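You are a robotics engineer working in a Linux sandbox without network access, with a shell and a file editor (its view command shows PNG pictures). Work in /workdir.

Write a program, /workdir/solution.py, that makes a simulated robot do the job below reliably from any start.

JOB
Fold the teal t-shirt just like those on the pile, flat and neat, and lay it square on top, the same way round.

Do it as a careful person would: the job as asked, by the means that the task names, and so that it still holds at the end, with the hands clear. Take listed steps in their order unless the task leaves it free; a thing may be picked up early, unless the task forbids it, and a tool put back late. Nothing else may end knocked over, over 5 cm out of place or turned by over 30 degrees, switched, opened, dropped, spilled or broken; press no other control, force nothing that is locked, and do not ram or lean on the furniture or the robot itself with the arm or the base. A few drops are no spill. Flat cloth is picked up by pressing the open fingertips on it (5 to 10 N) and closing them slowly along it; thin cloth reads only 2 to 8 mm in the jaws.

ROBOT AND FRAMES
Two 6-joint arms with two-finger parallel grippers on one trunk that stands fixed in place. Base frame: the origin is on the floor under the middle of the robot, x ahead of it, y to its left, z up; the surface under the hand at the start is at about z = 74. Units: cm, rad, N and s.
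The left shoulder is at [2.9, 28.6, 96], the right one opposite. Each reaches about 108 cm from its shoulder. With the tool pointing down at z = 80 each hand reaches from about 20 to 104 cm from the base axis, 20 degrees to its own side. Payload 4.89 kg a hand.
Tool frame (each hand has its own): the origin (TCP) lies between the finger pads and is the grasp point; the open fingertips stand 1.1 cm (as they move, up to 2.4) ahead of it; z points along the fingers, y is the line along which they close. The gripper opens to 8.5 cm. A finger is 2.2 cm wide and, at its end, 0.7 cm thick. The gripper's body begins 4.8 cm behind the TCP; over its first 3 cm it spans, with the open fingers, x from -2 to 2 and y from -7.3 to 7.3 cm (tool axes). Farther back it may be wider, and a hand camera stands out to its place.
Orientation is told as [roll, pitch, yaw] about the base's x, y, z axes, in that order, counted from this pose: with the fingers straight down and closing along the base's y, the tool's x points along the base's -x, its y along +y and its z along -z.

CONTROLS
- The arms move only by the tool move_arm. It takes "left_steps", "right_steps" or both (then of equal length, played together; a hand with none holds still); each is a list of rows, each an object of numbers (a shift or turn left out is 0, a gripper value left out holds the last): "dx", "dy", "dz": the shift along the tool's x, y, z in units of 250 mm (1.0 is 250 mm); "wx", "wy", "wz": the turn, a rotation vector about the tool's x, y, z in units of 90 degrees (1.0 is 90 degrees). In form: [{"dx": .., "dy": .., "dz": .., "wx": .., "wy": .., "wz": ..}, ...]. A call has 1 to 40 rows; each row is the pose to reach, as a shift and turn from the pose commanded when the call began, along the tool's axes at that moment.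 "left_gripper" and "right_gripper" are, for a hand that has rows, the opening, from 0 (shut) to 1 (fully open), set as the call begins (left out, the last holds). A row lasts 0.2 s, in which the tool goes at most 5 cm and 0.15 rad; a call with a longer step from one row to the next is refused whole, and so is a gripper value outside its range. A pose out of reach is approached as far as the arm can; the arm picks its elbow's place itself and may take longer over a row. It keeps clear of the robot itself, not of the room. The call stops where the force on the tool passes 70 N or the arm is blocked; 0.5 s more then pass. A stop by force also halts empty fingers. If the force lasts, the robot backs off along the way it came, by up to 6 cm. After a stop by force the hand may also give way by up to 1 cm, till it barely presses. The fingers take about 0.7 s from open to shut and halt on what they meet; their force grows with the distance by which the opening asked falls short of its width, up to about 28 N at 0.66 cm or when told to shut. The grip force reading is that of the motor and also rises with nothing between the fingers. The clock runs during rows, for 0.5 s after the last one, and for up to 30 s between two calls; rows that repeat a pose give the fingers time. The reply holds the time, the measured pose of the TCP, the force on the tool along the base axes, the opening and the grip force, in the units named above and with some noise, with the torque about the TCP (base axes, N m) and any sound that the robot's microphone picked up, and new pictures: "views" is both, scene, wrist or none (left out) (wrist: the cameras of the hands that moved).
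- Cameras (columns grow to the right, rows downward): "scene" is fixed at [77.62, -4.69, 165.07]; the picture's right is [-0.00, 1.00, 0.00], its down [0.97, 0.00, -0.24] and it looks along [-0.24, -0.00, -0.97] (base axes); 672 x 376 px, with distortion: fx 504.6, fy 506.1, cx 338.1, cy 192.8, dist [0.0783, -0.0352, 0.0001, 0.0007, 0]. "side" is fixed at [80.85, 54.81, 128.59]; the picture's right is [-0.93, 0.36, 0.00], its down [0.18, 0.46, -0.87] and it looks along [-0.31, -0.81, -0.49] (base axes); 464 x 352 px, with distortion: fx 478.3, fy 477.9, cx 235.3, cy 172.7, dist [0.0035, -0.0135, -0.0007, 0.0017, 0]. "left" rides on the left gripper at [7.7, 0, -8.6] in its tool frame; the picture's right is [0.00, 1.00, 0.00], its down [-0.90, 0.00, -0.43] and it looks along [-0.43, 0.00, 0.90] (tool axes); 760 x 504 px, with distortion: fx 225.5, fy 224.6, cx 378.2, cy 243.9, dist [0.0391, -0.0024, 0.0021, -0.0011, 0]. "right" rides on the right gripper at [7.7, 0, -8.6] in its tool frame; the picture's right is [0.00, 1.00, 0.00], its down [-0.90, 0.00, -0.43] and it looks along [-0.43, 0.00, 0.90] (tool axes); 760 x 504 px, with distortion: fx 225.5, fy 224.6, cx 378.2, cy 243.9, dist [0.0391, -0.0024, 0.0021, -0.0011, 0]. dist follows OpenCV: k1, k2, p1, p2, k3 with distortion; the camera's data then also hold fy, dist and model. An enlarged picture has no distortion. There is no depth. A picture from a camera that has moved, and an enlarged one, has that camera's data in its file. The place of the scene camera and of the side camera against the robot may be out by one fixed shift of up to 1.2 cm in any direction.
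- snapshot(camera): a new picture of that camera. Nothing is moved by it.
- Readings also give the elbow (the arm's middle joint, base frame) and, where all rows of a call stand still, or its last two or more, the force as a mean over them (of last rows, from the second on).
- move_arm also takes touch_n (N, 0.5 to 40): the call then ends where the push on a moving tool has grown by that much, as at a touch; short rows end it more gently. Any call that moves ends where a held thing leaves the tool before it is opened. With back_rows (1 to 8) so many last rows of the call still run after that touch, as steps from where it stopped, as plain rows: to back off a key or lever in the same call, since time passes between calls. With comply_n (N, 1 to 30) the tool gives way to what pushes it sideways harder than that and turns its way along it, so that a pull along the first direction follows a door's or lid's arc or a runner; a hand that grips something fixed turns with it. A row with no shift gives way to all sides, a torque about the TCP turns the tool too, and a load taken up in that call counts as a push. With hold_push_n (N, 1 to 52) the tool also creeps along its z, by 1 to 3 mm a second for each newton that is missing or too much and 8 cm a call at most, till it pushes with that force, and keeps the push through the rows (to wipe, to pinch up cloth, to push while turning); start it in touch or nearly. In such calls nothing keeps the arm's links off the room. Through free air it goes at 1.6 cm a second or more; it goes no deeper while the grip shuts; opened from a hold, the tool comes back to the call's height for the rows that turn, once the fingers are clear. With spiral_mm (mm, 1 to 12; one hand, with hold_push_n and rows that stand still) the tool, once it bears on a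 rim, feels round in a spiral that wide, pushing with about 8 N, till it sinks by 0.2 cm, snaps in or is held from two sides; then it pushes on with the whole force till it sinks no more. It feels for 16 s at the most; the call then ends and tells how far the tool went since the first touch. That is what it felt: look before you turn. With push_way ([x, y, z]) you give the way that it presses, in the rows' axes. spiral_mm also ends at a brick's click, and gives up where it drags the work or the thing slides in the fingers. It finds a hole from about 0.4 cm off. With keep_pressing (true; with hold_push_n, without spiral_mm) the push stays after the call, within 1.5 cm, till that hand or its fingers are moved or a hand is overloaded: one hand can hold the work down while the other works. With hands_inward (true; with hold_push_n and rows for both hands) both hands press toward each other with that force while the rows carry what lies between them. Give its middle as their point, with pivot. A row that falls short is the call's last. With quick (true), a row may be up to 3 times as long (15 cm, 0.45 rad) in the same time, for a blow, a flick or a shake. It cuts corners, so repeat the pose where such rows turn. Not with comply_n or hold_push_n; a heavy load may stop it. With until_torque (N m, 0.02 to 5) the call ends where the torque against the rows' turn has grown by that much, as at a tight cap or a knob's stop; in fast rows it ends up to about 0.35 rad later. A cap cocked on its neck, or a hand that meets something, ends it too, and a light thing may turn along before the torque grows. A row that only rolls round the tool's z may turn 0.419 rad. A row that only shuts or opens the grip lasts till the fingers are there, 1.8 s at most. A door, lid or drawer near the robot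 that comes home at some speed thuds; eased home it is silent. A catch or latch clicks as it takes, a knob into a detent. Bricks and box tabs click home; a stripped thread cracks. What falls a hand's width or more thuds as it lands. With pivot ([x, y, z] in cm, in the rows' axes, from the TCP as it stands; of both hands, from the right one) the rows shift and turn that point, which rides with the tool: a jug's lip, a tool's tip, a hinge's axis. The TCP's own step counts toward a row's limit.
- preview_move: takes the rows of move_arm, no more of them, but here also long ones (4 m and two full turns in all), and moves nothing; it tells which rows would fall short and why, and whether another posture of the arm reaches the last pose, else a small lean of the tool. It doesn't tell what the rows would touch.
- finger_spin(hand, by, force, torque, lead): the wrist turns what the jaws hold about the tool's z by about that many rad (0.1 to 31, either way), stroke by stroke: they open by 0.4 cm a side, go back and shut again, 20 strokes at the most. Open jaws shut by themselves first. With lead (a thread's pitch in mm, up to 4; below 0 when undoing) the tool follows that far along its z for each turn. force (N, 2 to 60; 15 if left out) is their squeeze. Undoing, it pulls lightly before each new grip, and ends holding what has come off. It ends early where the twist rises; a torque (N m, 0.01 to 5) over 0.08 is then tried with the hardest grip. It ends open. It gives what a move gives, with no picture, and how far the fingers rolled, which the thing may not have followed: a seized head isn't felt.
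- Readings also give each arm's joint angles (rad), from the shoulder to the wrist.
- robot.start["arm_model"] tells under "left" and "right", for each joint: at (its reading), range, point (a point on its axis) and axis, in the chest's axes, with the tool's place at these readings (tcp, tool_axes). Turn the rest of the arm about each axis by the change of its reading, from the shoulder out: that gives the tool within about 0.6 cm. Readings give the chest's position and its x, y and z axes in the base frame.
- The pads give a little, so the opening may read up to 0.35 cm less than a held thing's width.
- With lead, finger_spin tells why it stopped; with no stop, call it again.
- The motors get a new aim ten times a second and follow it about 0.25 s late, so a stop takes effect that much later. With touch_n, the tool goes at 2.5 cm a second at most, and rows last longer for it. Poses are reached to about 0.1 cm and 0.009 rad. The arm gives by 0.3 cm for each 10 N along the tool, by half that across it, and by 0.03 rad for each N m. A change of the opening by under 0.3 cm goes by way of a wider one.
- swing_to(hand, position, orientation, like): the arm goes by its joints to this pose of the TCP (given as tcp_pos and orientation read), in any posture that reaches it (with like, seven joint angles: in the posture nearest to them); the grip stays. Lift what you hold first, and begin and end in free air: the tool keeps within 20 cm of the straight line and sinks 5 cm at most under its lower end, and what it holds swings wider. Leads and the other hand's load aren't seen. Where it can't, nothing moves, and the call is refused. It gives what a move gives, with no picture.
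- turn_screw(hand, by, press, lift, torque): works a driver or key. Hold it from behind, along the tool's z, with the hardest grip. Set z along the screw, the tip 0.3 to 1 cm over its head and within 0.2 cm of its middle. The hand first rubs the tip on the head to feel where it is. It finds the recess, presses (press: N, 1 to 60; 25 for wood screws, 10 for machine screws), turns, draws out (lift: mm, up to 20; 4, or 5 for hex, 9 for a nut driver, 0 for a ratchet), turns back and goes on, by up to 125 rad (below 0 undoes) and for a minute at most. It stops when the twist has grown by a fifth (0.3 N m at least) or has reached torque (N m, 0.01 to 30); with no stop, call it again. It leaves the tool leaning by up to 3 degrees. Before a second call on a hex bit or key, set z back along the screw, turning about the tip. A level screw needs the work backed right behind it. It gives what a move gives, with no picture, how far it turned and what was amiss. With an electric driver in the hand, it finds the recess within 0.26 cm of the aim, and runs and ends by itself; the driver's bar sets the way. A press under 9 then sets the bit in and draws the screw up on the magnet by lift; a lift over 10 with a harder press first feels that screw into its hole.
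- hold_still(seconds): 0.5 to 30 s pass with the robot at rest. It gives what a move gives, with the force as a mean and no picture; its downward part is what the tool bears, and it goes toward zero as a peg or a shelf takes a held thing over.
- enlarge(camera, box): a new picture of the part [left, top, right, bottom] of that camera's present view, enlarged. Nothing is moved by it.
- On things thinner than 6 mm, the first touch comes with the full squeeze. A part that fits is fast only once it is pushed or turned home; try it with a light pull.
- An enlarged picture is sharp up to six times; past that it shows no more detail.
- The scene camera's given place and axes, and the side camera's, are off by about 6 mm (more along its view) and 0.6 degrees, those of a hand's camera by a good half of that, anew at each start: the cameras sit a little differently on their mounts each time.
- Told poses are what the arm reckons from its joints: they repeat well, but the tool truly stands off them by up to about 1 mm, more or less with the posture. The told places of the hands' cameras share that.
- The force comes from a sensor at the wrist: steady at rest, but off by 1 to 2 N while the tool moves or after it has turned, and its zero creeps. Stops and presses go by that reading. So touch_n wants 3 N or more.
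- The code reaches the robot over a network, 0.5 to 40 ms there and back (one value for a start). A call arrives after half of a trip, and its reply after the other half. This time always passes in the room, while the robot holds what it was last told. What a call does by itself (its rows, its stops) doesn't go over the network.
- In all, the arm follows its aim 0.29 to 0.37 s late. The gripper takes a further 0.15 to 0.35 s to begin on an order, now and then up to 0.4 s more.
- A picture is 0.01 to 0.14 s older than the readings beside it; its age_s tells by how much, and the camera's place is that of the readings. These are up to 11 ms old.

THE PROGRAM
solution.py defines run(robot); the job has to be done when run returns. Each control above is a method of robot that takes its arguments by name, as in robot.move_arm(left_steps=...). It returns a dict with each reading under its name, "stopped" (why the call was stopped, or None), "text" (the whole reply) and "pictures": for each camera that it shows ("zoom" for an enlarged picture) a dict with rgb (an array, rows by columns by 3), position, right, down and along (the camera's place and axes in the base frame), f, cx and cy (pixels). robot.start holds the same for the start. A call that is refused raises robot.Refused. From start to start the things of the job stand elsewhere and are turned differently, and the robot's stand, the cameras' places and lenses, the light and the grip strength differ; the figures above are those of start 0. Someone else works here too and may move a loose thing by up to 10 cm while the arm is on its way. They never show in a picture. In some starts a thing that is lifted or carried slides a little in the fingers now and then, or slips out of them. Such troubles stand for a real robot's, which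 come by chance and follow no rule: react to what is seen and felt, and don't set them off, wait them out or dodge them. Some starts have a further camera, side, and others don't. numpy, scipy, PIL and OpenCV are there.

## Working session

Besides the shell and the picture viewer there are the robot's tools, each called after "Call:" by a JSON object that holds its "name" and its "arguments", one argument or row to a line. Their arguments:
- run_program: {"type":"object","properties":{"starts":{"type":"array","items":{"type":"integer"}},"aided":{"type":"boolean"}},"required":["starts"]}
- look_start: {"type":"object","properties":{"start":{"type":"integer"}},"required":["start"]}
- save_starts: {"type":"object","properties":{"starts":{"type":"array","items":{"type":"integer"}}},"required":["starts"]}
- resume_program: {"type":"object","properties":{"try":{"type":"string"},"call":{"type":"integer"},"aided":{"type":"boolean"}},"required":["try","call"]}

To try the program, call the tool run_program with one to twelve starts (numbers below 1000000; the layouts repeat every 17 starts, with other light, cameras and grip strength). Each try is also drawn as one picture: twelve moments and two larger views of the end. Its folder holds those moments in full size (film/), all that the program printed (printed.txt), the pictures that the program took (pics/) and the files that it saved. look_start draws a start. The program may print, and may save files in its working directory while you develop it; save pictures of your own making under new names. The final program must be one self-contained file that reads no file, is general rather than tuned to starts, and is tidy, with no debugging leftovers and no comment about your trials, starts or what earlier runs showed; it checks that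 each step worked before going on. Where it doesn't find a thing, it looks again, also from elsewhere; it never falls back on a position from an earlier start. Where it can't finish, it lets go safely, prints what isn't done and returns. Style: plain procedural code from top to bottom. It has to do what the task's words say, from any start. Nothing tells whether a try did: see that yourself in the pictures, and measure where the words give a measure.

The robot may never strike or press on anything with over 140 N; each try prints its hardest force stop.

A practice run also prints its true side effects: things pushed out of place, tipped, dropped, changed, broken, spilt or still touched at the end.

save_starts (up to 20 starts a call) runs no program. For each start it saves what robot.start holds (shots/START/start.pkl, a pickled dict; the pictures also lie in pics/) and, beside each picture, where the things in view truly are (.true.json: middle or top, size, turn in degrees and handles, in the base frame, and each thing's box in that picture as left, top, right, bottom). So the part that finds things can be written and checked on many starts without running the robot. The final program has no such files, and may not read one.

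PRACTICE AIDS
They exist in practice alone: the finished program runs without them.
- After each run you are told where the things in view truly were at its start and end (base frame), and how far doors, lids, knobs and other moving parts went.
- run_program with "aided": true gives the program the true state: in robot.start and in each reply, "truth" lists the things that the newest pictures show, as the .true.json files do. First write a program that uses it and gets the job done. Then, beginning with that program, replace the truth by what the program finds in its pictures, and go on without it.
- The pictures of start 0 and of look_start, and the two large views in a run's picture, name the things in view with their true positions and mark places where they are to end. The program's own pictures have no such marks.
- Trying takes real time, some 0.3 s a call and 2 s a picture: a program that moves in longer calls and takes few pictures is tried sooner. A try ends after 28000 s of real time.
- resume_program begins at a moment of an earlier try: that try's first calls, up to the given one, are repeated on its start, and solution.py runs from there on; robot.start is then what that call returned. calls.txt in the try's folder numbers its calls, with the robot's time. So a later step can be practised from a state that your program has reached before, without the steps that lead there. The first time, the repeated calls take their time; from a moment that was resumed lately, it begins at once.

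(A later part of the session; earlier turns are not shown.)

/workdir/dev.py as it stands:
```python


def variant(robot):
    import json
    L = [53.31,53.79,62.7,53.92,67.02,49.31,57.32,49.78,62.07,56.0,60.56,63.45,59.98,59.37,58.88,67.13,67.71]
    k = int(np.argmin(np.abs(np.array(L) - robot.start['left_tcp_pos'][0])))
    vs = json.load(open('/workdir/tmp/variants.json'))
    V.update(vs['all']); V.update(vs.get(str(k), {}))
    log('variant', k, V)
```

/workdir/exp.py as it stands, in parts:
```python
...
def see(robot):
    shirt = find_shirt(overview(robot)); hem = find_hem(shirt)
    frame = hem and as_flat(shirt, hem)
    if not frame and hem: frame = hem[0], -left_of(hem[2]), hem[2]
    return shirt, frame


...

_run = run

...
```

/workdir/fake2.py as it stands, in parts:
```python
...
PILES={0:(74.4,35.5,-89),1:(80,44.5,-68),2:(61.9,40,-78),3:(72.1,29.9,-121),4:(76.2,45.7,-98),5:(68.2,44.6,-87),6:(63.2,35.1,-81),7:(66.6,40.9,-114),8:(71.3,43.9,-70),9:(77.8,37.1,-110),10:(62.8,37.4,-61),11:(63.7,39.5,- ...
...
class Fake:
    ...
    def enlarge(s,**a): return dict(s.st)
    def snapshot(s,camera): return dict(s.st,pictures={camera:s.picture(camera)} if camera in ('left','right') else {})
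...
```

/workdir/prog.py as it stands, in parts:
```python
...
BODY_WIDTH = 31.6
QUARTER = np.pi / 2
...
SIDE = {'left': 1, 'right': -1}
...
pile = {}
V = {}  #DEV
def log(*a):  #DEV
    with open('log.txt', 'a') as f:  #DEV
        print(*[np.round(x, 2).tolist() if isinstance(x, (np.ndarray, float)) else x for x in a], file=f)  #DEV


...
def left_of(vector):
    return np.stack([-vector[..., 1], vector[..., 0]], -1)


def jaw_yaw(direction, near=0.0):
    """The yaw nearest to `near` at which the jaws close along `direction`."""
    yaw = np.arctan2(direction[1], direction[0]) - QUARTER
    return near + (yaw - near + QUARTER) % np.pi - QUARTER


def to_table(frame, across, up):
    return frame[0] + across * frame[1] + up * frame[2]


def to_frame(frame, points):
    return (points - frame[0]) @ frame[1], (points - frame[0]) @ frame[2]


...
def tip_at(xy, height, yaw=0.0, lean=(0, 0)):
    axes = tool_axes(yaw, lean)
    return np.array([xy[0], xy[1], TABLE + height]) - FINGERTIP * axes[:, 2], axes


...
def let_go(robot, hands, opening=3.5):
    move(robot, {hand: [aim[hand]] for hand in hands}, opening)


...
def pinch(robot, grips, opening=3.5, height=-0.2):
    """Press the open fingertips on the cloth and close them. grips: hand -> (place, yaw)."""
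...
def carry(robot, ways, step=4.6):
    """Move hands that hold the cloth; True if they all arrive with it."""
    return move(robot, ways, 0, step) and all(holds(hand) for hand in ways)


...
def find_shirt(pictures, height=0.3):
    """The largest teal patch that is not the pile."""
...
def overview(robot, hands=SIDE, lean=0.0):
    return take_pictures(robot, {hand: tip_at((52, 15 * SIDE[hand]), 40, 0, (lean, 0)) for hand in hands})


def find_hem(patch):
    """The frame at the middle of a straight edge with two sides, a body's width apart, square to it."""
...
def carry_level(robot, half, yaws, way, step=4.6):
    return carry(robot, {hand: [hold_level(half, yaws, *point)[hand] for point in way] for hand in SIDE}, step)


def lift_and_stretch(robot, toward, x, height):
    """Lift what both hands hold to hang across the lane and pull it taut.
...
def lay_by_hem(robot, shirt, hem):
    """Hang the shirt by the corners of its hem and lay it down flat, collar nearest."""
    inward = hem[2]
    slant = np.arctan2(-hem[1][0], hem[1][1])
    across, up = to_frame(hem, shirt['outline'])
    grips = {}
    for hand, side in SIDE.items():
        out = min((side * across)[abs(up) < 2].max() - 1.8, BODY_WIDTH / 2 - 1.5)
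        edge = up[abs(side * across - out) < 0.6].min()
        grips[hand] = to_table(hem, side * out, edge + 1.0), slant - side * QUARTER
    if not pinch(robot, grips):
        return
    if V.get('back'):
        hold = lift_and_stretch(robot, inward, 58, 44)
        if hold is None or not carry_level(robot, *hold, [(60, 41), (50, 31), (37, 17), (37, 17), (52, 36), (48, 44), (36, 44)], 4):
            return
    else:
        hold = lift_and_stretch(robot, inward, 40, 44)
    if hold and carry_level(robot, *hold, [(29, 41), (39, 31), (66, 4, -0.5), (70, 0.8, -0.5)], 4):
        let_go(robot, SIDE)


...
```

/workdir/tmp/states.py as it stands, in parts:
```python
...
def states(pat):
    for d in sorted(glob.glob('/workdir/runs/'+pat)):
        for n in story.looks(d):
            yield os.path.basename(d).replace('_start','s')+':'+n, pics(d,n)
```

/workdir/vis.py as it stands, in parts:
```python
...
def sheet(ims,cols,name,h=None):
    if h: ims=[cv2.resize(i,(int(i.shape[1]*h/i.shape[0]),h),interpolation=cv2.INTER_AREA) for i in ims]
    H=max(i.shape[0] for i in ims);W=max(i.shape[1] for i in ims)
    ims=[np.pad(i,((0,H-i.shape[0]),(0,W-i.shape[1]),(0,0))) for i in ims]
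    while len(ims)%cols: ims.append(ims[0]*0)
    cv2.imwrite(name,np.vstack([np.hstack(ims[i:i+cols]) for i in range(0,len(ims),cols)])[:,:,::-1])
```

View /workdir/tmp/a.png

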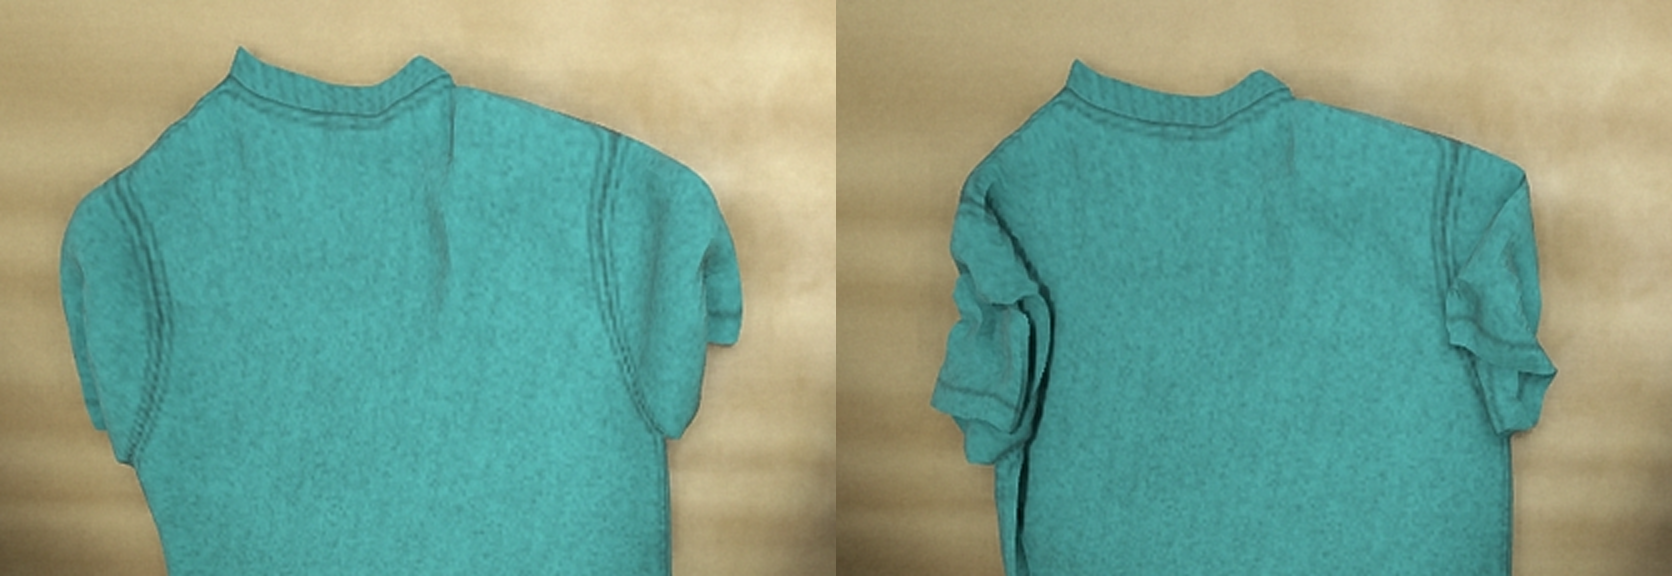

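```bash
cd /workdir; ls runs/006_start0 runs/005_start0; grep -h LOOK runs/006_start0/log.txt | tail -3 | cut -c1-300; tail -5 runs/006_start0/printed.txt | cut -c1-300; cat tmp/states.py | head -30; cat tmp/t1.py | head -30
```

```text
runs/005_start0:
calls.txt
film
film.png
log.txt
pics
printed.txt
solution.py

runs/006_start0:
calls.txt
film
film.png
log.txt
pics
printed.txt
solution.py
"""All look states so far: (name, pictures, truth)"""
import glob,os,re,ast,sys; sys.path.insert(0,'/workdir')
import vis, story, numpy as np
def pics(d,n):
    out={}
    for h in ('left','right'):
        f=f'{d}/pics/{n}_{h}.png'
        if os.path.exists(f):
            p=vis.load(f)
            if p['position'][2]>105: out[h]=p
    return out
def states(pat):
    for d in sorted(glob.glob('/workdir/runs/'+pat)):
        for n in story.looks(d):
            yield os.path.basename(d).replace('_start','s')+':'+n, pics(d,n)
import sys; sys.path.insert(0,'/workdir'); sys.path.insert(0,'/workdir/tmp')
import solution as s, states, vis, numpy as np, cv2, time, json, glob, re
out=[]
s.log=lambda *a: out.append(a)
piles={0:(74.4,35.5,-89),1:(80,44.5,-68),2:(61.9,40,-78),3:(72.1,29.9,-121),4:(76.2,45.7,-98),5:(68.2,44.6,-87),6:(63.2,35.1,-81),7:(66.6,40.9,-114),8:(71.3,43.9,-70),9:(77.8,37.1,-110),10:(62.8,37.4,-61),11:(63.7,39.5,-67),12:(70.5,28.4,-73),13:(60.9,33.8,-105),14:(57.2,50.2,-90),15:(57.3,48.7,-100),16:(71.9,44.5,-67)}
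ims=[]
for pat in sys.argv[1].split(','):
  for name,ps in states.states(pat):
    if len(ps)<2: continue
    k=int(re.search(r's(\d+):',name).group(1))%17; x,y,a=piles[k]; a=np.radians(a+90); u=np.array([np.cos(a),np.sin(a)])
    s.pile.clear(); s.pile.update(frame=(np.array([x,y]),s.left_of(u),u),width=18.9,length=22.9,height=4.2)
    pics=list(ps.values()); t=time.time(); out.clear()
    f=s.find_pile(pics,4.2)
    sh=s.find_shirt(pics)
    if sh is None or sh['area']<450: continue
    hem=s.find_hem(sh); fr=hem and s.as_flat(sh,hem)
    ps_='pile %s %.1f %.1fx%.1f'%((f['frame'][0]-[x,y]).round(1),np.degrees(np.arctan2(*f['frame'][2][::-1])-a),f['width'],f['length']) if f else 'no pile'
    if hem: print(name,'| hem %.2f'%out[0][1], [np.round(x,2).tolist() for x in out[1][1:]], 'FLAT' if fr else '')
    im=vis.top(pics[0],x0=18,x1=80,y0=-31,y1=31,s=3.5).copy(); px=lambda p:(int((31-p[1])*3.5),int((80-p[0])*3.5))
    for p in out[0][2:4]: cv2.circle(im,px(p),3,(255,0,0) if hem else (0,0,0),-1)
    if fr:
        for sd in (1,-1): cv2.circle(im,px(s.to_table(fr,*s.sleeve_grip(sh,fr,sd))),3,(0,0,255),-1)
    cv2.putText(im,'%s %.2f'%(name,out[0][1]),(5,15),0,0.5,(0,0,0),2); ims.append((out[0][1],im))
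ims.sort(key=lambda x:x[0]); vis.sheet([i for _,i in ims],9,'tmp/a.png')
```

```bash
cd /workdir; tail -12 runs/006_start0/log.txt | cut -c1-330; cat > tmp/t3.py <<'E'
import sys; sys.path.insert(0,'/workdir'); sys.path.insert(0,'/workdir/tmp')
import prog as s, states, vis, numpy as np, cv2, re
from fake2 import PILES
s.log=lambda *a: None
ims=[]
for pat in sys.argv[1].split(','):
  for name,ps in states.states(pat):
    if len(ps)<2: continue
    k=int(re.search(r's(\d+):',name).group(1))%17; x,y,a=PILES[k]; a=np.radians(a+90); u=np.array([np.cos(a),np.sin(a)])
    s.pile.clear(); s.pile.update(frame=(np.array([x,y]),s.left_of(u),u),width=18.9,length=22.9,height=4.2,flowers=np.array([x,y])-4.4*u)
    pics=list(ps.values())
    sh=s.find_shirt(pics)
    if sh is None or sh['area']<1100: continue
    hem=s.find_hem(sh)
    if not hem or hem[2][0]>-0.8: continue
    l=vis.top(ps['left'],74.8,x0=24,x1=56,y0=0,y1=27,s=11); r=vis.top(ps['right'],74.8,x0=24,x1=56,y0=-27,y1=0,s=11)
    im=np.hstack([l,r]).copy(); cv2.putText(im,name,(5,15),0,0.6,(0,0,0),2); ims.append(im)
vis.sheet(ims,3,'tmp/a.png')
E
python3 tmp/t3.py '004*,005*,006*'
```

```text
t=16.3 real 39  ('right', [41.95, -14.0, 104.05], [0.7, -0.5, 0.4], 8.52, 0.0)
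TRUE [41.0, 8.4, 76.2] [[40.1, -12.9, 76.4], [39.9, -10.7, 74.2], [37.0, 7.0, 74.1], [36.7, 11.4, 74.6]] [39.0, 23.2, 77.3] 0.29 81.9 [[37.1, 26.7, 74.6], [39.4, -12.9, 74.7], [49.3, -10.5, 76.0], [41.0, 25.4, 79.0]]
t=18.4 real 52  ('right', [40.08, -11.38, 77.42], [1.0, 0.7, 0.6], 4.01, 0.1)
t=19.7 real 38 stopped in row 1 (right hand): the force on the tool changed by as muc ('right', [40.06, -11.37, 76.93], [-0.3, -1.2, 2.6], 4.01, 0.4)
t=21.8 real 55  ('right', [40.13, -11.35, 76.97], [-0.8, 0.8, 6.7], 0.36, 27.8)
t=24.7 real 70  ('left', [58.26, 11.73, 111.88], [0.0, -0.1, -1.1], 0.31, 28.0) ('right', [57.94, -17.94, 111.73], [0.3, 0.1, -0.8], 0.36, 27.7)
t=27.6 real 60 stopped in row 2 (right hand): the force on the tool changed by as muc ('left', [58.22, 16.22, 111.89], [-0.2, -2.2, 0.2], 0.31, 27.7) ('right', [57.89, -22.51, 111.84], [-0.1, 1.5, -0.6], 0.36, 27.7)
t=30.9 real 73  ('left', [34.06, 15.67, 77.97], [0.5, -0.9, 0.3], 0.31, 27.5) ('right', [34.09, -21.62, 77.93], [-0.2, 0.2, -0.2], 0.31, 27.8)
t=32.8 real 34  ('left', [34.05, 15.66, 77.97], [0.3, -0.1, 0.6], 4.01, 0.0) ('right', [34.08, -21.62, 77.92], [-0.3, -0.1, -0.2], 4.03, 0.0)
t=35.6 real 27  ('left', [50.04, 15.09, 115.98], [0.2, -0.1, 0.0], 4.01, 0.0) ('right', [50.04, -14.9, 115.89], [0.0, -0.3, 0.9], 4.03, 0.1)
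TRUE [40.9, -1.5, 75.3] [[32.7, -22.7, 75.3], [39.2, -22.2, 74.2], [56.2, 2.6, 74.2], [47.1, 6.4, 74.1]] [37.5, 17.2, 74.2] 0.46 79.1 [[32.1, 16.6, 74.2], [32.7, -22.7, 75.3], [50.6, -19.5, 74.5], [50.9, 11.8, 74.3]]
--- hem
```

View /workdir/tmp/a.png

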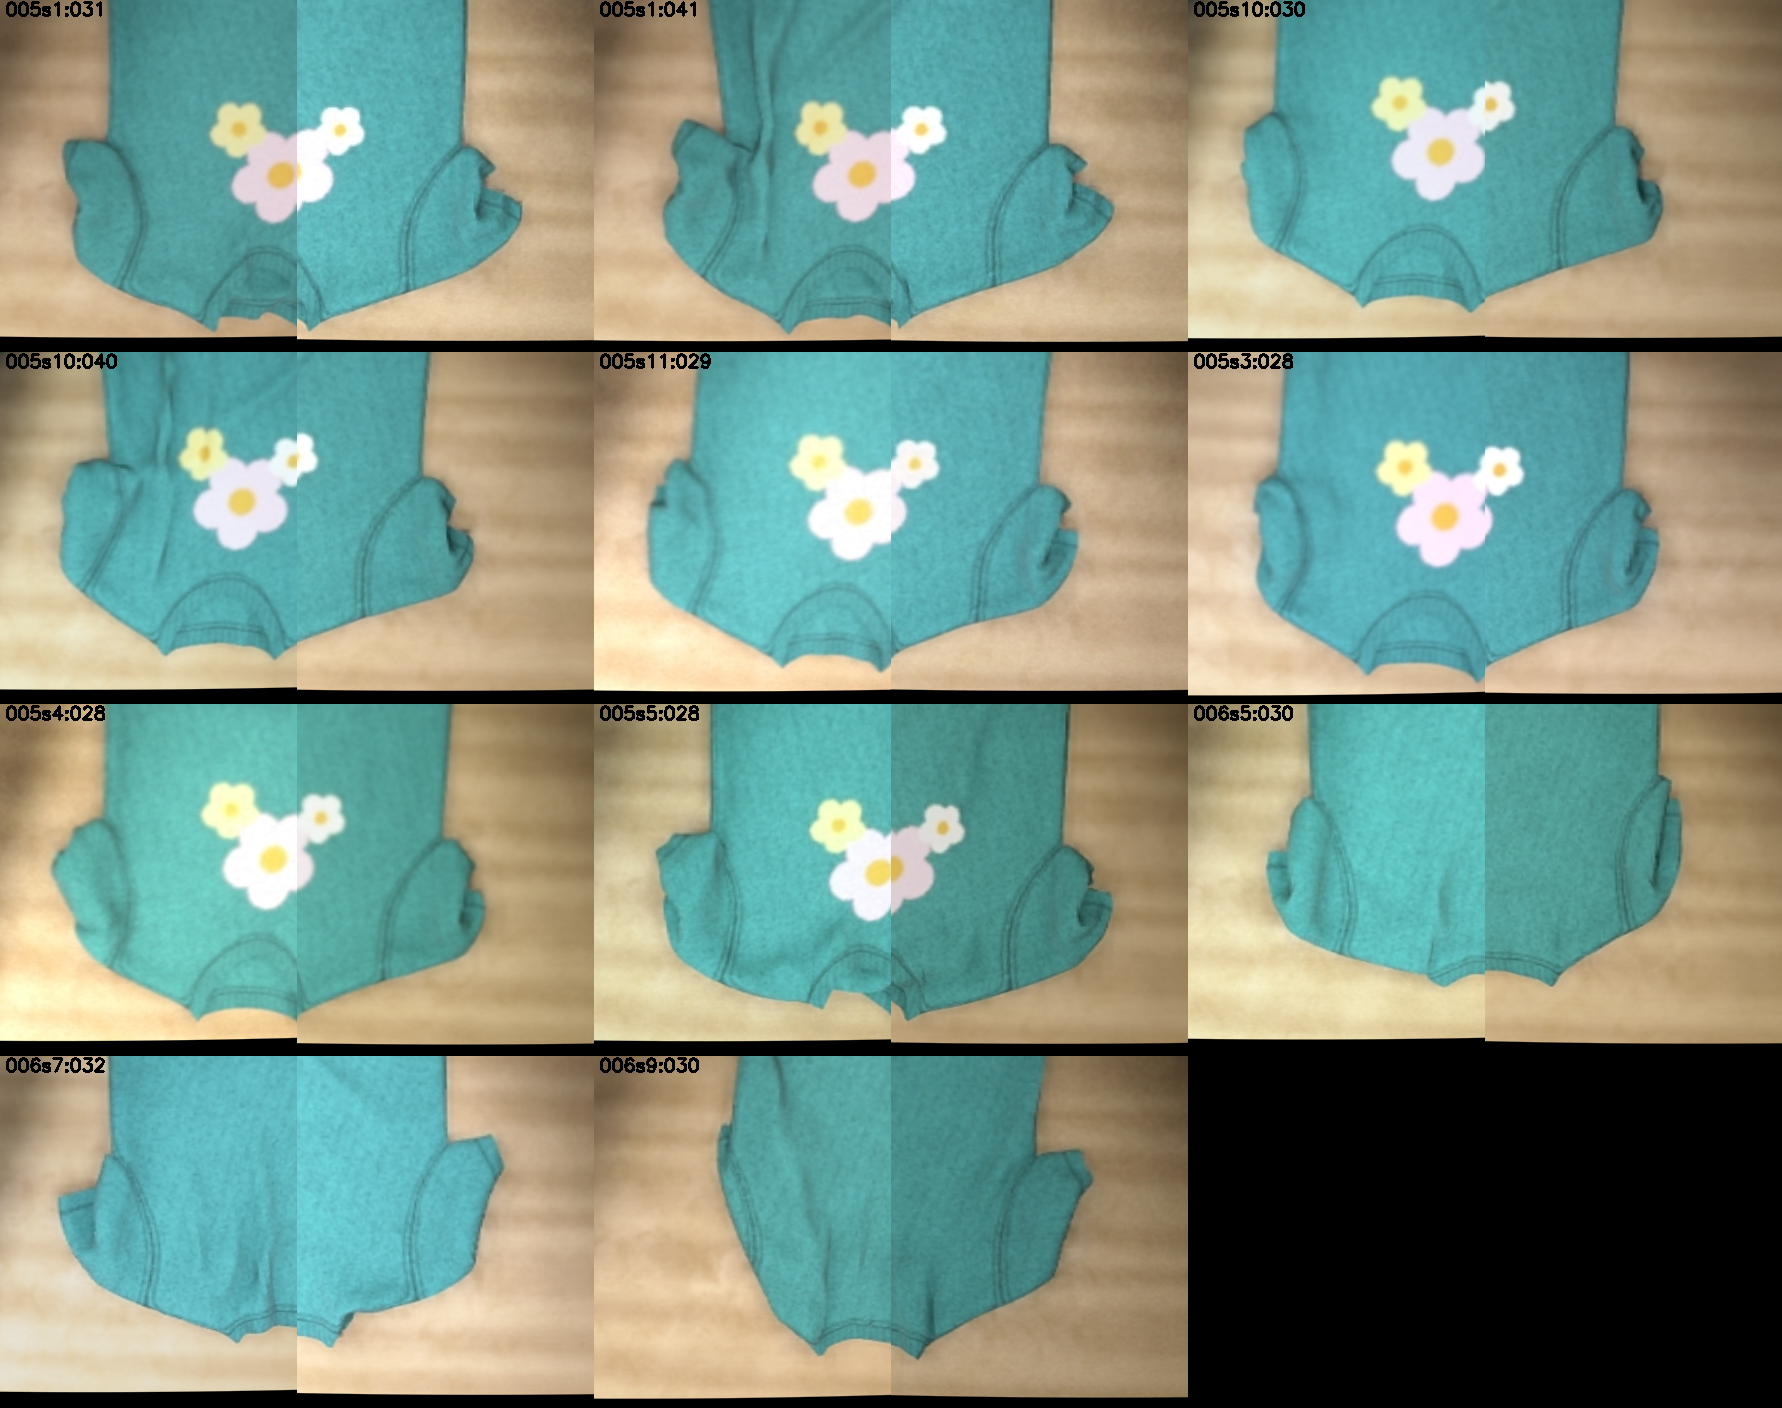

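```bash
cd /workdir; python3 - <<'E'
s=open('prog.py').read()
s=s.replace("carry_level(robot, *hold, [(29, 41), (39, 31), (66, 4, -0.5), (70, 0.8, -0.5)], 4)","carry_level(robot, *hold, V.get('lay', [(29, 41), (39, 31), (66, 4, -0.5), (70, 0.8, -0.5)]), 4)")
open('prog.py','w').write(s)
s=open('exp.py').read()
s=s.replace("_run = run",'''def exp2(robot):
    shirt = find_shirt(overview(robot)); hem = find_hem(shirt)
    across, up = to_frame(hem, shirt['outline'])
    grips = {}
    for hand, side in SIDE.items():
        out = min((side * across)[abs(up) < 2].max() - 1.8, BODY_WIDTH / 2 - 1.5)
        edge = up[abs(side * across - out) < 0.6].min()
        grips[hand] = to_table(hem, side * out, edge + 1.0), -side * QUARTER
    pinch(robot, grips)
    half = np.linalg.norm(grips['left'][0] - grips['right'][0]) / 2
    yaws = {h: g[1] for h, g in grips.items()}
    for way in V['ways']:
        carry_level(robot, half, yaws, way, 4.5)
        if way is not V['ways'][-1]: robot.snapshot(camera='scene')
    let_go(robot, SIDE)
    see(robot)
    robot.enlarge(camera='left', box=[120, 0, 560, 290])


_run = run''')
open('exp.py','w').write(s)
E
echo '{"all":{"exp":"exp2","ways":[[[55,25],[38,44],[26,43]],[[31,35],[48,33]],[[74,4,-0.5],[78,0.8,-0.5]]]}}' > tmp/variants.json; cat prog.py dev.py exp.py > solution.py
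```

```text
(no output)
```

Call:
{"name": "resume_program", "arguments": {
  "try": "006_start5",
  "call": 23,
  "aided": true
}}

```text
start 5: the program ran to its end; ended at 83 s after 11 calls; force stops 0; side effects: none; picture: runs/013_start5/film.png
truly, at the start (base frame, cm): teal t-shirt middle [69.3, 5.8, 76.2], its own corners (two of the hem, then the upper outer ends) [[74.4, 6.5, 74.5], [72.6, 5.6, 74.2], [65.5, 11.5, 74.1], [77.7, -2.0, 74.1]], the middle of its top edge [64.5, 1.4, 74.2], 23% lying open; folded teal t-shirt middle [68.2, 44.6, 77.1], turned -87.0 degrees; folded teal t-shirt middle [69.3, 45.2, 75.0], turned -89.0 degrees
truly, at the end (base frame, cm): teal t-shirt middle [57.8, 0.4, 74.5], its own corners (two of the hem, then the upper outer ends) [[79.7, 15.2, 75.1], [78.7, -12.9, 74.7], [50.1, -19.2, 74.1], [48.8, 16.9, 74.1]], the middle of its top edge [38.1, 0.6, 74.2], 89% lying open
```

```bash
cd /workdir; cat > tmp/z.py <<'E'
import cv2,glob,sys; sys.path.insert(0,'/workdir')
from vis import *
d=glob.glob(f'runs/{sys.argv[1]}*')[0]+'/'
fs=sorted(f for k in ('zoom','scene') for f in glob.glob(d+f'pics/*{k}.png'))
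first=min(f[len(d)+5:][:3] for f in glob.glob(d+'pics/*'))
ims=[cv2.imread(f)[:,:,::-1].copy() for f in fs if f[len(d)+5:][:3]!=first]
sheet(ims,min(3,len(ims)),'tmp/a.png',h=400)
E
python3 tmp/z.py 013; tail -4 runs/013_start5/log.txt | cut -c1-250
```

```text
t=83.3  ('l', [52.01, 15.05, 116.34], [-4.1, -3.9, 1.5], 3.51, 0.1) ('r', [52.02, -14.97, 116.35], [2.2, -3.5, 0.1], 3.51, 0.0)
LOOK 83.3 [[[57.8, 0.4, 74.5], [[79.7, 15.2, 75.1], [78.7, -12.9, 74.7], [50.1, -19.2, 74.1], [48.8, 16.9, 74.1]], [38.1, 0.6, 74.2], 76.7, [[43.2, 18.5, 75.3], [42.8, -15.4, 74.5], [78.6, -15.3, 75.0], [79.6, 16.0, 74.4]]]] []
hem 0.57 [78.75, -0.05] [-1.0, -0.0] 1323.72
flat 41.68 14.82 1.0 [15.18, 15.26, 15.45, 15.58] [16.13, 16.24, 16.36, 16.21] [18.77, 17.4] 1323.72 0.0
```

View /workdir/tmp/a.png

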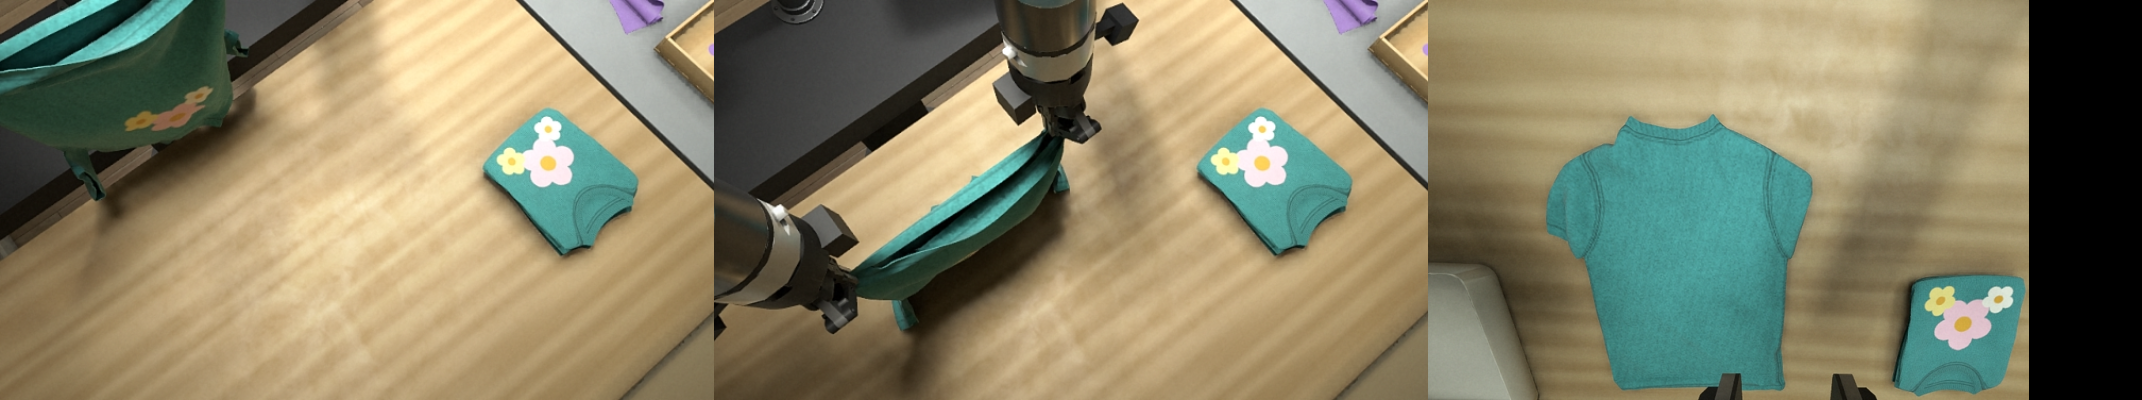

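```bash
cd /workdir; python3 - <<'E'
s=open('exp.py').read()
s=s.replace("_run = run",'''def exp3(robot):
    shirt, frame = see(robot)
    a, lv = V['at']
    yaws = {h: jaw_yaw(frame[2], -s * QUARTER) if V.get('along', 1) else jaw_yaw(frame[1]) for h, s in SIDE.items()}
    pinch(robot, {h: (to_table(frame, s * a, lv), yaws[h]) for h, s in SIDE.items()}, V.get('op', 3.5))
    for way in V['ways']:
        carry(robot, {h: [tip_at(to_table(frame, s * p[0], lv + p[1]), p[2], yaws[h]) for p in way] for h, s in SIDE.items()}, 2.5)
        if way is not V['ways'][-1]: robot.snapshot(camera='scene')
    let_go(robot, SIDE)
    see(robot)
    robot.enlarge(camera='left', box=[120, 0, 560, 290])


_run = run''')
open('exp.py','w').write(s)
E
echo '{"all":{"exp":"exp3","at":[12,33],"ways":[[[12,0,10]],[[10.5,-1.5,6],[6.8,-3,2.5]],[[6.8,-3,1],[12.3,1,0.8]]]}}' > tmp/variants.json; cat prog.py dev.py exp.py > solution.py
```

```text
(no output)
```

Call:
{"name": "resume_program", "arguments": {
  "try": "006_start5",
  "call": 23,
  "aided": true
}}

```text
start 5: the program ran to its end; ended at 83 s after 11 calls; force stops 0; side effects: none; picture: runs/014_start5/film.png
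truly, at the start (base frame, cm): teal t-shirt middle [69.3, 5.8, 76.2], its own corners (two of the hem, then the upper outer ends) [[74.4, 6.5, 74.5], [72.6, 5.6, 74.2], [65.5, 11.5, 74.1], [77.7, -2.0, 74.1]], the middle of its top edge [64.5, 1.4, 74.2], 23% lying open; folded teal t-shirt middle [68.2, 44.6, 77.1], turned -87.0 degrees; folded teal t-shirt middle [69.3, 45.2, 75.0], turned -89.0 degrees
truly, at the end (base frame, cm): teal t-shirt middle [47.6, 0.5, 74.8], its own corners (two of the hem, then the upper outer ends) [[67.0, 16.0, 75.0], [68.0, -11.9, 74.5], [37.0, -18.9, 74.6], [39.8, 19.1, 74.1]], the middle of its top edge [33.1, -0.5, 74.2], 76% lying open
```

```bash
cd /workdir; python3 tmp/z.py 014; tail -4 runs/014_start5/log.txt | cut -c1-250
```

```text
t=82.8  ('l', [51.99, 15.04, 116.34], [-4.1, -4.2, 0.9], 3.48, 0.1) ('r', [52.02, -14.95, 116.38], [2.6, -3.2, -0.9], 3.48, 0.0)
LOOK 82.8 [[[47.6, 0.5, 74.8], [[67.0, 16.0, 75.0], [68.0, -11.9, 74.5], [37.0, -18.9, 74.6], [39.8, 19.1, 74.1]], [33.1, -0.5, 74.2], 78.6, [[34.5, 16.6, 75.3], [37.2, -19.5, 75.2], [68.1, -13.4, 75.1], [67.3, 16.7, 74.4]]]] []
hem 0.59 [68.37, 1.05] [-1.0, -0.04] 1141.75
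flat 37.27 11.06 1.0 [15.88, 16.33, 16.68, 17.02] [15.1, 15.11, 14.8, 14.67] [20.16, 18.2] 1141.75 0.0
```

View /workdir/tmp/a.png

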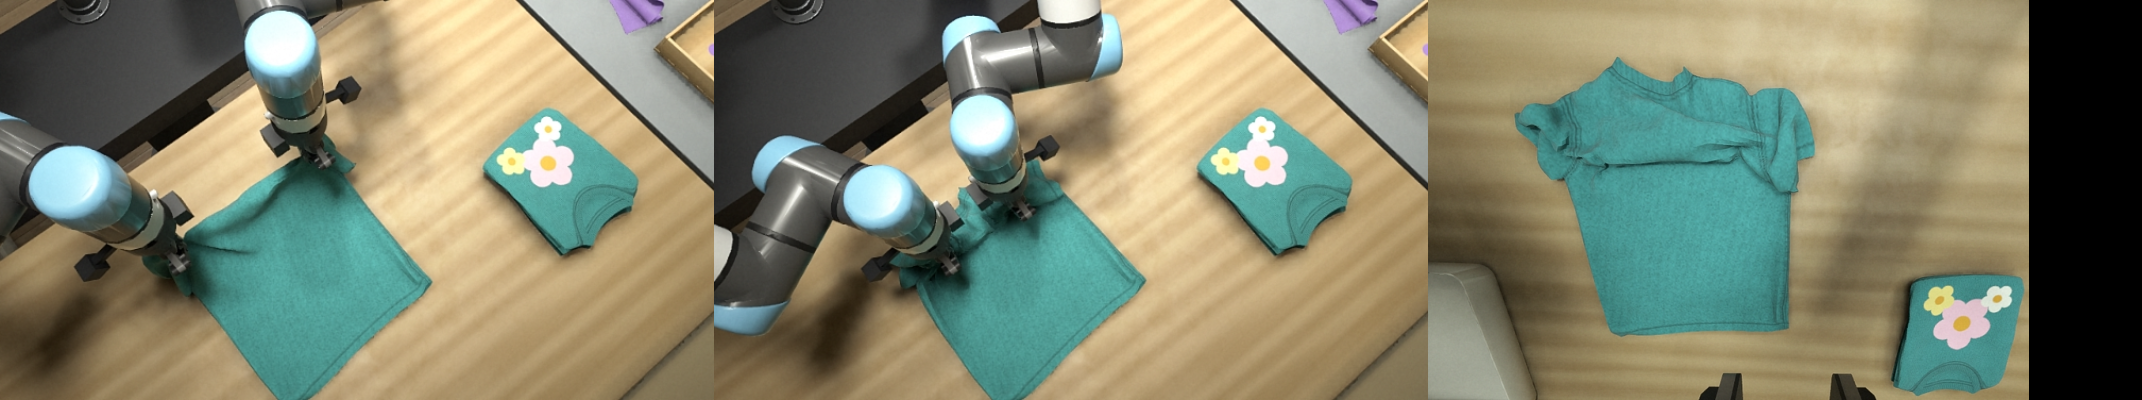

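```bash
cd /workdir; python3 story.py 006 0,1,2,3,4,6,7,9,10,11,12 2.5; grep -h variant runs/006_start*/printed.txt | cut -c1-200
```

```text
(no output)
```

View /workdir/tmp/a.png

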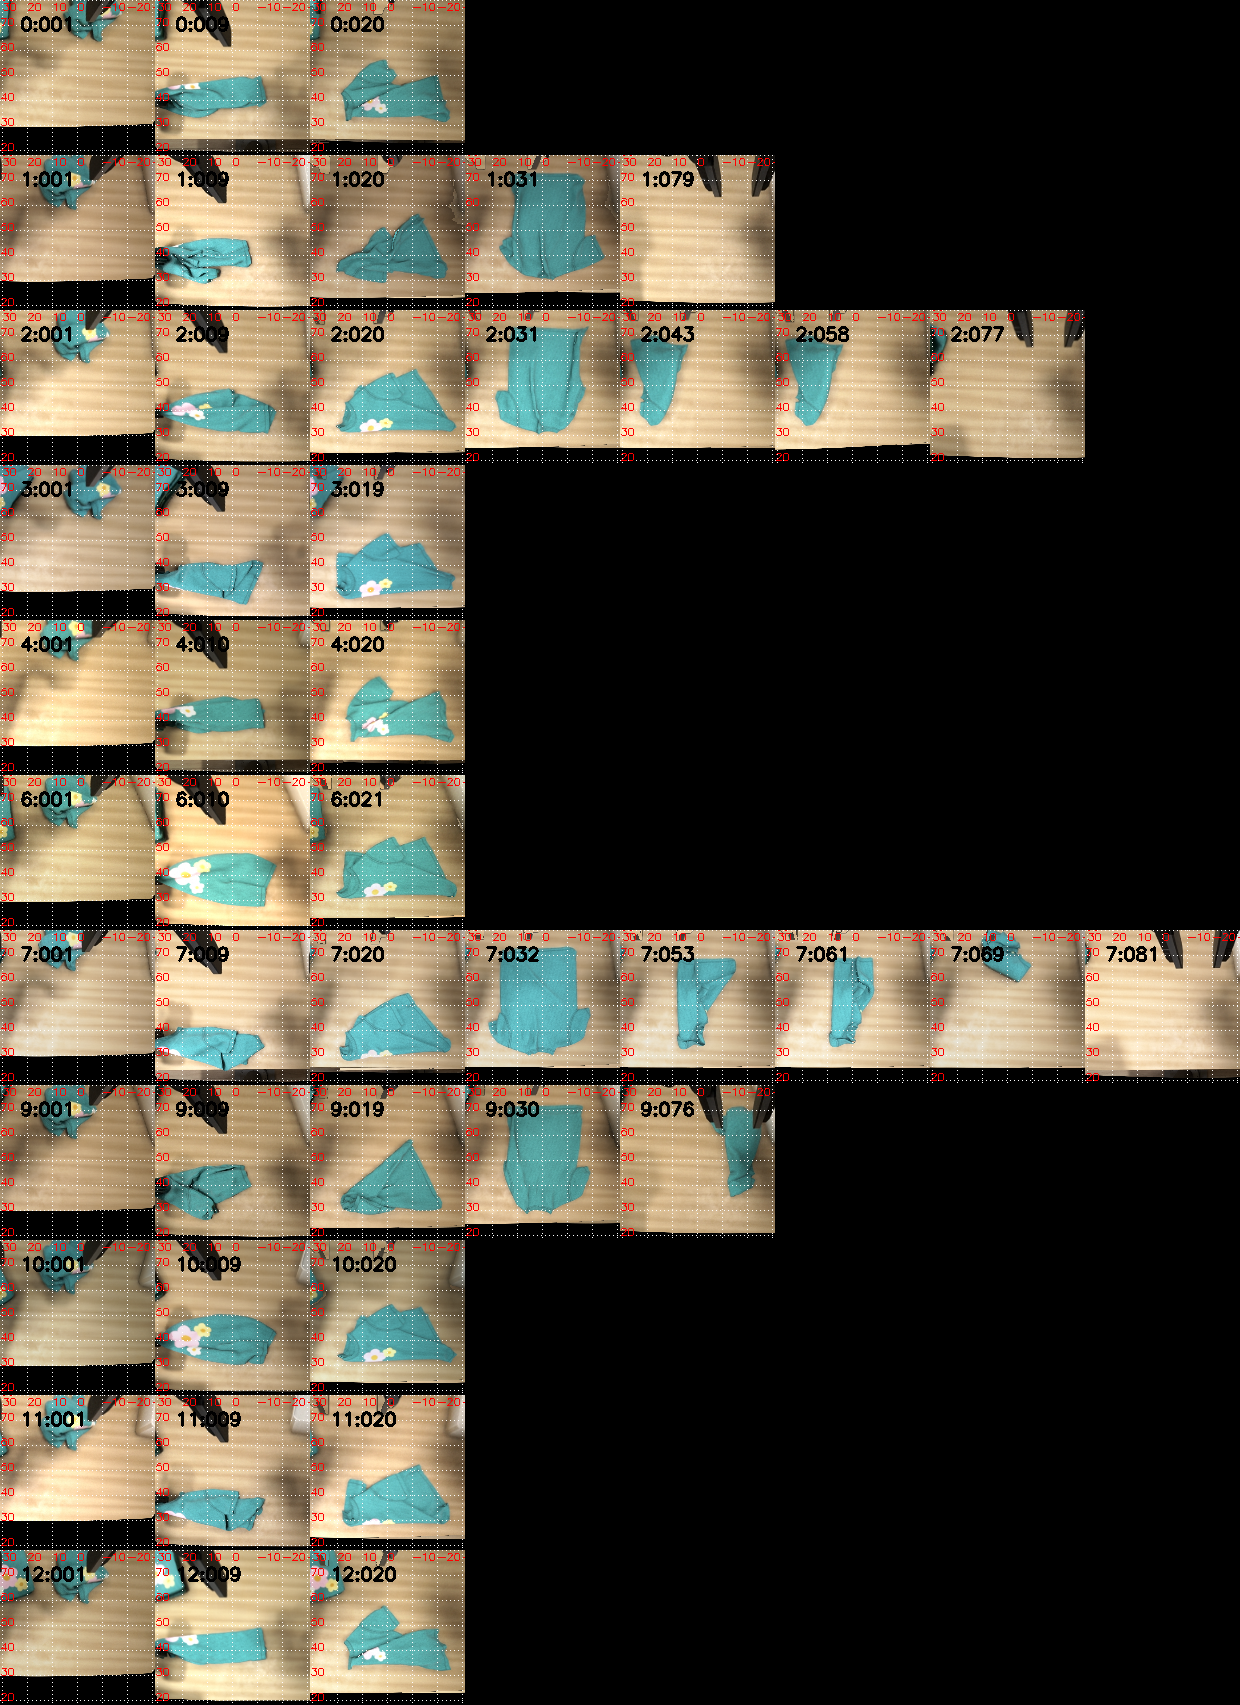

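```bash
cd /workdir; echo '{"all":{"exp":"exp2","ways":[[[62,25,0.2],[72,43,0.5]],[[68,35,0.4],[58,29,0.2]],[[35,4,0.3],[31,0.8,0.3]]]}}' > tmp/variants.json
```

```text
(no output)
```

Call:
{"name": "resume_program", "arguments": {
  "try": "006_start5",
  "call": 23,
  "aided": true
}}

```text
start 5: the program ran to its end; ended at 82 s after 11 calls; force stops 0; side effects: none; picture: runs/015_start5/film.png
truly, at the start (base frame, cm): teal t-shirt middle [69.3, 5.8, 76.2], its own corners (two of the hem, then the upper outer ends) [[74.4, 6.5, 74.5], [72.6, 5.6, 74.2], [65.5, 11.5, 74.1], [77.7, -2.0, 74.1]], the middle of its top edge [64.5, 1.4, 74.2], 23% lying open; folded teal t-shirt middle [68.2, 44.6, 77.1], turned -87.0 degrees; folded teal t-shirt middle [69.3, 45.2, 75.0], turned -89.0 degrees
truly, at the end (base frame, cm): teal t-shirt middle [51.2, 0.7, 74.6], its own corners (two of the hem, then the upper outer ends) [[31.1, 19.1, 75.2], [30.2, -8.1, 75.0], [60.7, -22.2, 75.3], [64.6, 13.6, 75.8]], the middle of its top edge [69.3, -0.2, 74.8], 84% lying open
```

```bash
cd /workdir; python3 tmp/z.py 015; tail -8 runs/015_start5/log.txt | cut -c1-250
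```

```text
t=69.1  ('l', [72.24, 14.08, 76.62], [-1.5, 0.7, 10.2], 0.24, 22.7) ('r', [71.96, -13.84, 76.58], [-1.3, -1.2, 10.2], 0.32, 22.8)
t=72.2  ('l', [70.84, 14.0, 119.08], [1.5, -0.7, 0.1], 0.24, 22.5) ('r', [70.87, -13.92, 119.01], [0.2, -0.1, -1.3], 0.32, 22.7)
t=74.0  ('l', [57.55, 14.01, 105.37], [0.7, -0.6, 0.6], 0.24, 22.8) ('r', [57.56, -13.97, 105.36], [0.1, -0.5, -0.3], 0.32, 22.7)
t=76.7  ('l', [30.31, 14.03, 77.12], [0.3, -0.5, 1.4], 0.24, 22.2) ('r', [30.22, -13.97, 77.17], [0.7, -0.5, -0.3], 0.32, 22.8)
t=78.3  ('l', [30.3, 14.05, 77.12], [0.5, -0.4, 0.8], 3.51, 0.1) ('r', [30.22, -13.97, 77.17], [0.3, 0.2, -0.9], 3.51, 0.1)
t=82.0  ('l', [52.05, 14.99, 116.37], [-4.0, -3.5, 0.9], 3.51, 0.1) ('r', [52.08, -15.02, 116.42], [1.9, -3.0, -0.2], 3.51, 0.0)
LOOK 82.0 [[[51.2, 0.7, 74.6], [[31.1, 19.1, 75.2], [30.2, -8.1, 75.0], [60.7, -22.2, 75.3], [64.6, 13.6, 75.8]], [69.3, -0.2, 74.8], 76.9, [[28.2, -9.3, 74.8], [59.7, -23.1, 74.4], [64.9, 18.4, 74.3], [31.1, 19.1, 75.2]]]] []
hem 2.22 [29.5, 3.94] [0.98, -0.18] 1264.56
```

View /workdir/tmp/a.png

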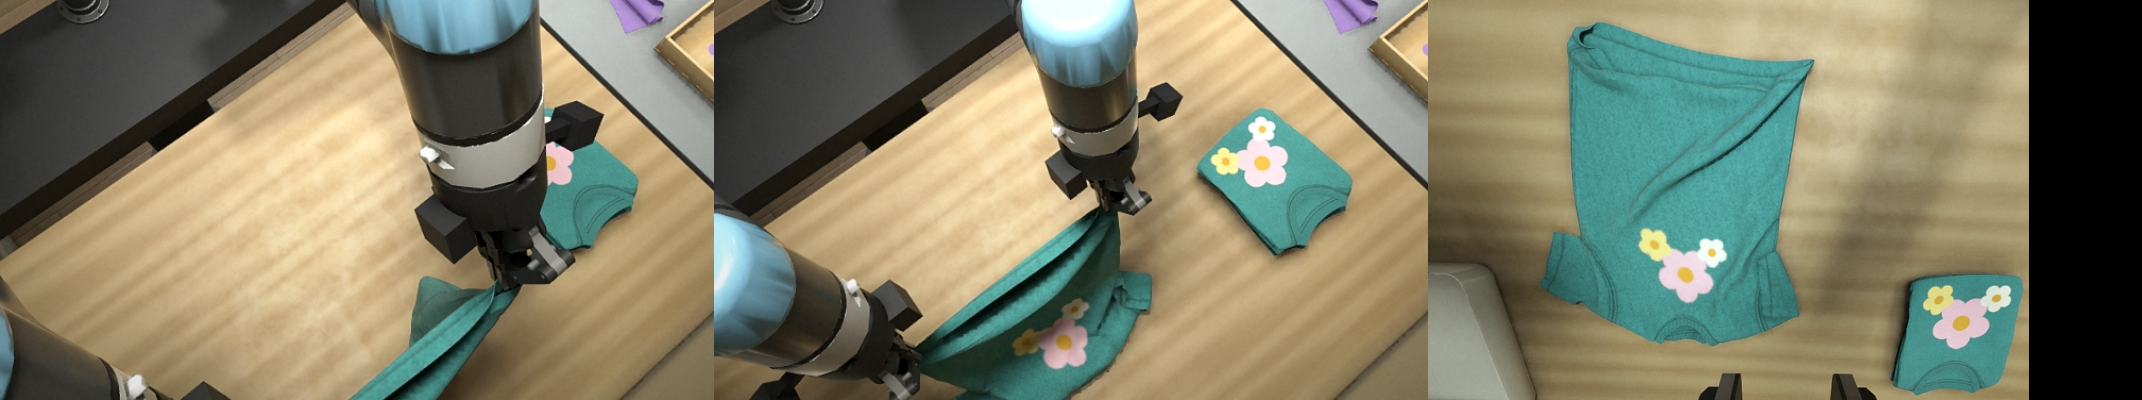

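```bash
cd /workdir; python3 - <<'E'
s=open('exp.py').read()
s=s.replace("_run = run",'''def lay_by_shoulders(robot, shirt):
    x, y = shirt['outline'].T
    collar = y[x > x.max() - 2.5]
    middle = (collar.max() + collar.min()) / 2
    grips = {}
    for hand, side in SIDE.items():
        out = side * (y - middle)
        i = np.argmax(np.where((out > 8) & (out < V.get('sh_a', 17)), x + 0.9 * out, -np.inf))
        log('shoulder', out[i], x.max() - x[i])
        grips[hand] = shirt['outline'][i] - [0.8, 0.8 * side], -side * QUARTER
    if not pinch(robot, grips, V.get('sh_op', 3.5)):
        return
    hold = lift_and_stretch(robot, np.array([-1.0, 0]), 66, 38)
    robot.snapshot(camera='scene')
    if hold and carry_level(robot, *hold, V.get('sh_way', [(73, 36, 0.3), (64, 27, 0.2), (41, 3.5, 0.5), (38, 1.0, 0.5)]), 4):
        let_go(robot, SIDE)


def exp4(robot):
    exp2(robot)
    exp5(robot)


def exp5(robot):
    lay_by_shoulders(robot, find_shirt(overview(robot)))
    see(robot)
    robot.enlarge(camera='left', box=[120, 0, 560, 290])


_run = run''')
open('exp.py','w').write(s)
E
cat prog.py dev.py exp.py > solution.py; echo '{"all":{"exp":"exp5"}}' > tmp/variants.json; tail -4 runs/015_start5/calls.txt | cut -c1-150
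```

```text
31 76.7 s move_arm
32 78.3 s move_arm
33 82.0 s move_arm
34 82.1 s enlarge
```

Call:
{"name": "resume_program", "arguments": {
  "try": "015_start5",
  "call": 33,
  "aided": true
}}

```text
start 5: the program ran to its end; ended at 108 s after 10 calls; force stops 0; side effects: none; picture: runs/016_start5/film.png
truly, at the start (base frame, cm): teal t-shirt middle [69.3, 5.8, 76.2], its own corners (two of the hem, then the upper outer ends) [[74.4, 6.5, 74.5], [72.6, 5.6, 74.2], [65.5, 11.5, 74.1], [77.7, -2.0, 74.1]], the middle of its top edge [64.5, 1.4, 74.2], 23% lying open; folded teal t-shirt middle [68.2, 44.6, 77.1], turned -87.0 degrees; folded teal t-shirt middle [69.3, 45.2, 75.0], turned -89.0 degrees
truly, at the end (base frame, cm): teal t-shirt middle [50.5, -1.2, 74.6], its own corners (two of the hem, then the upper outer ends) [[67.9, 16.0, 74.2], [70.1, -14.2, 74.1], [41.9, -23.4, 74.2], [35.6, 14.1, 74.7]], the middle of its top edge [41.2, -2.2, 75.3], 80% lying open
```

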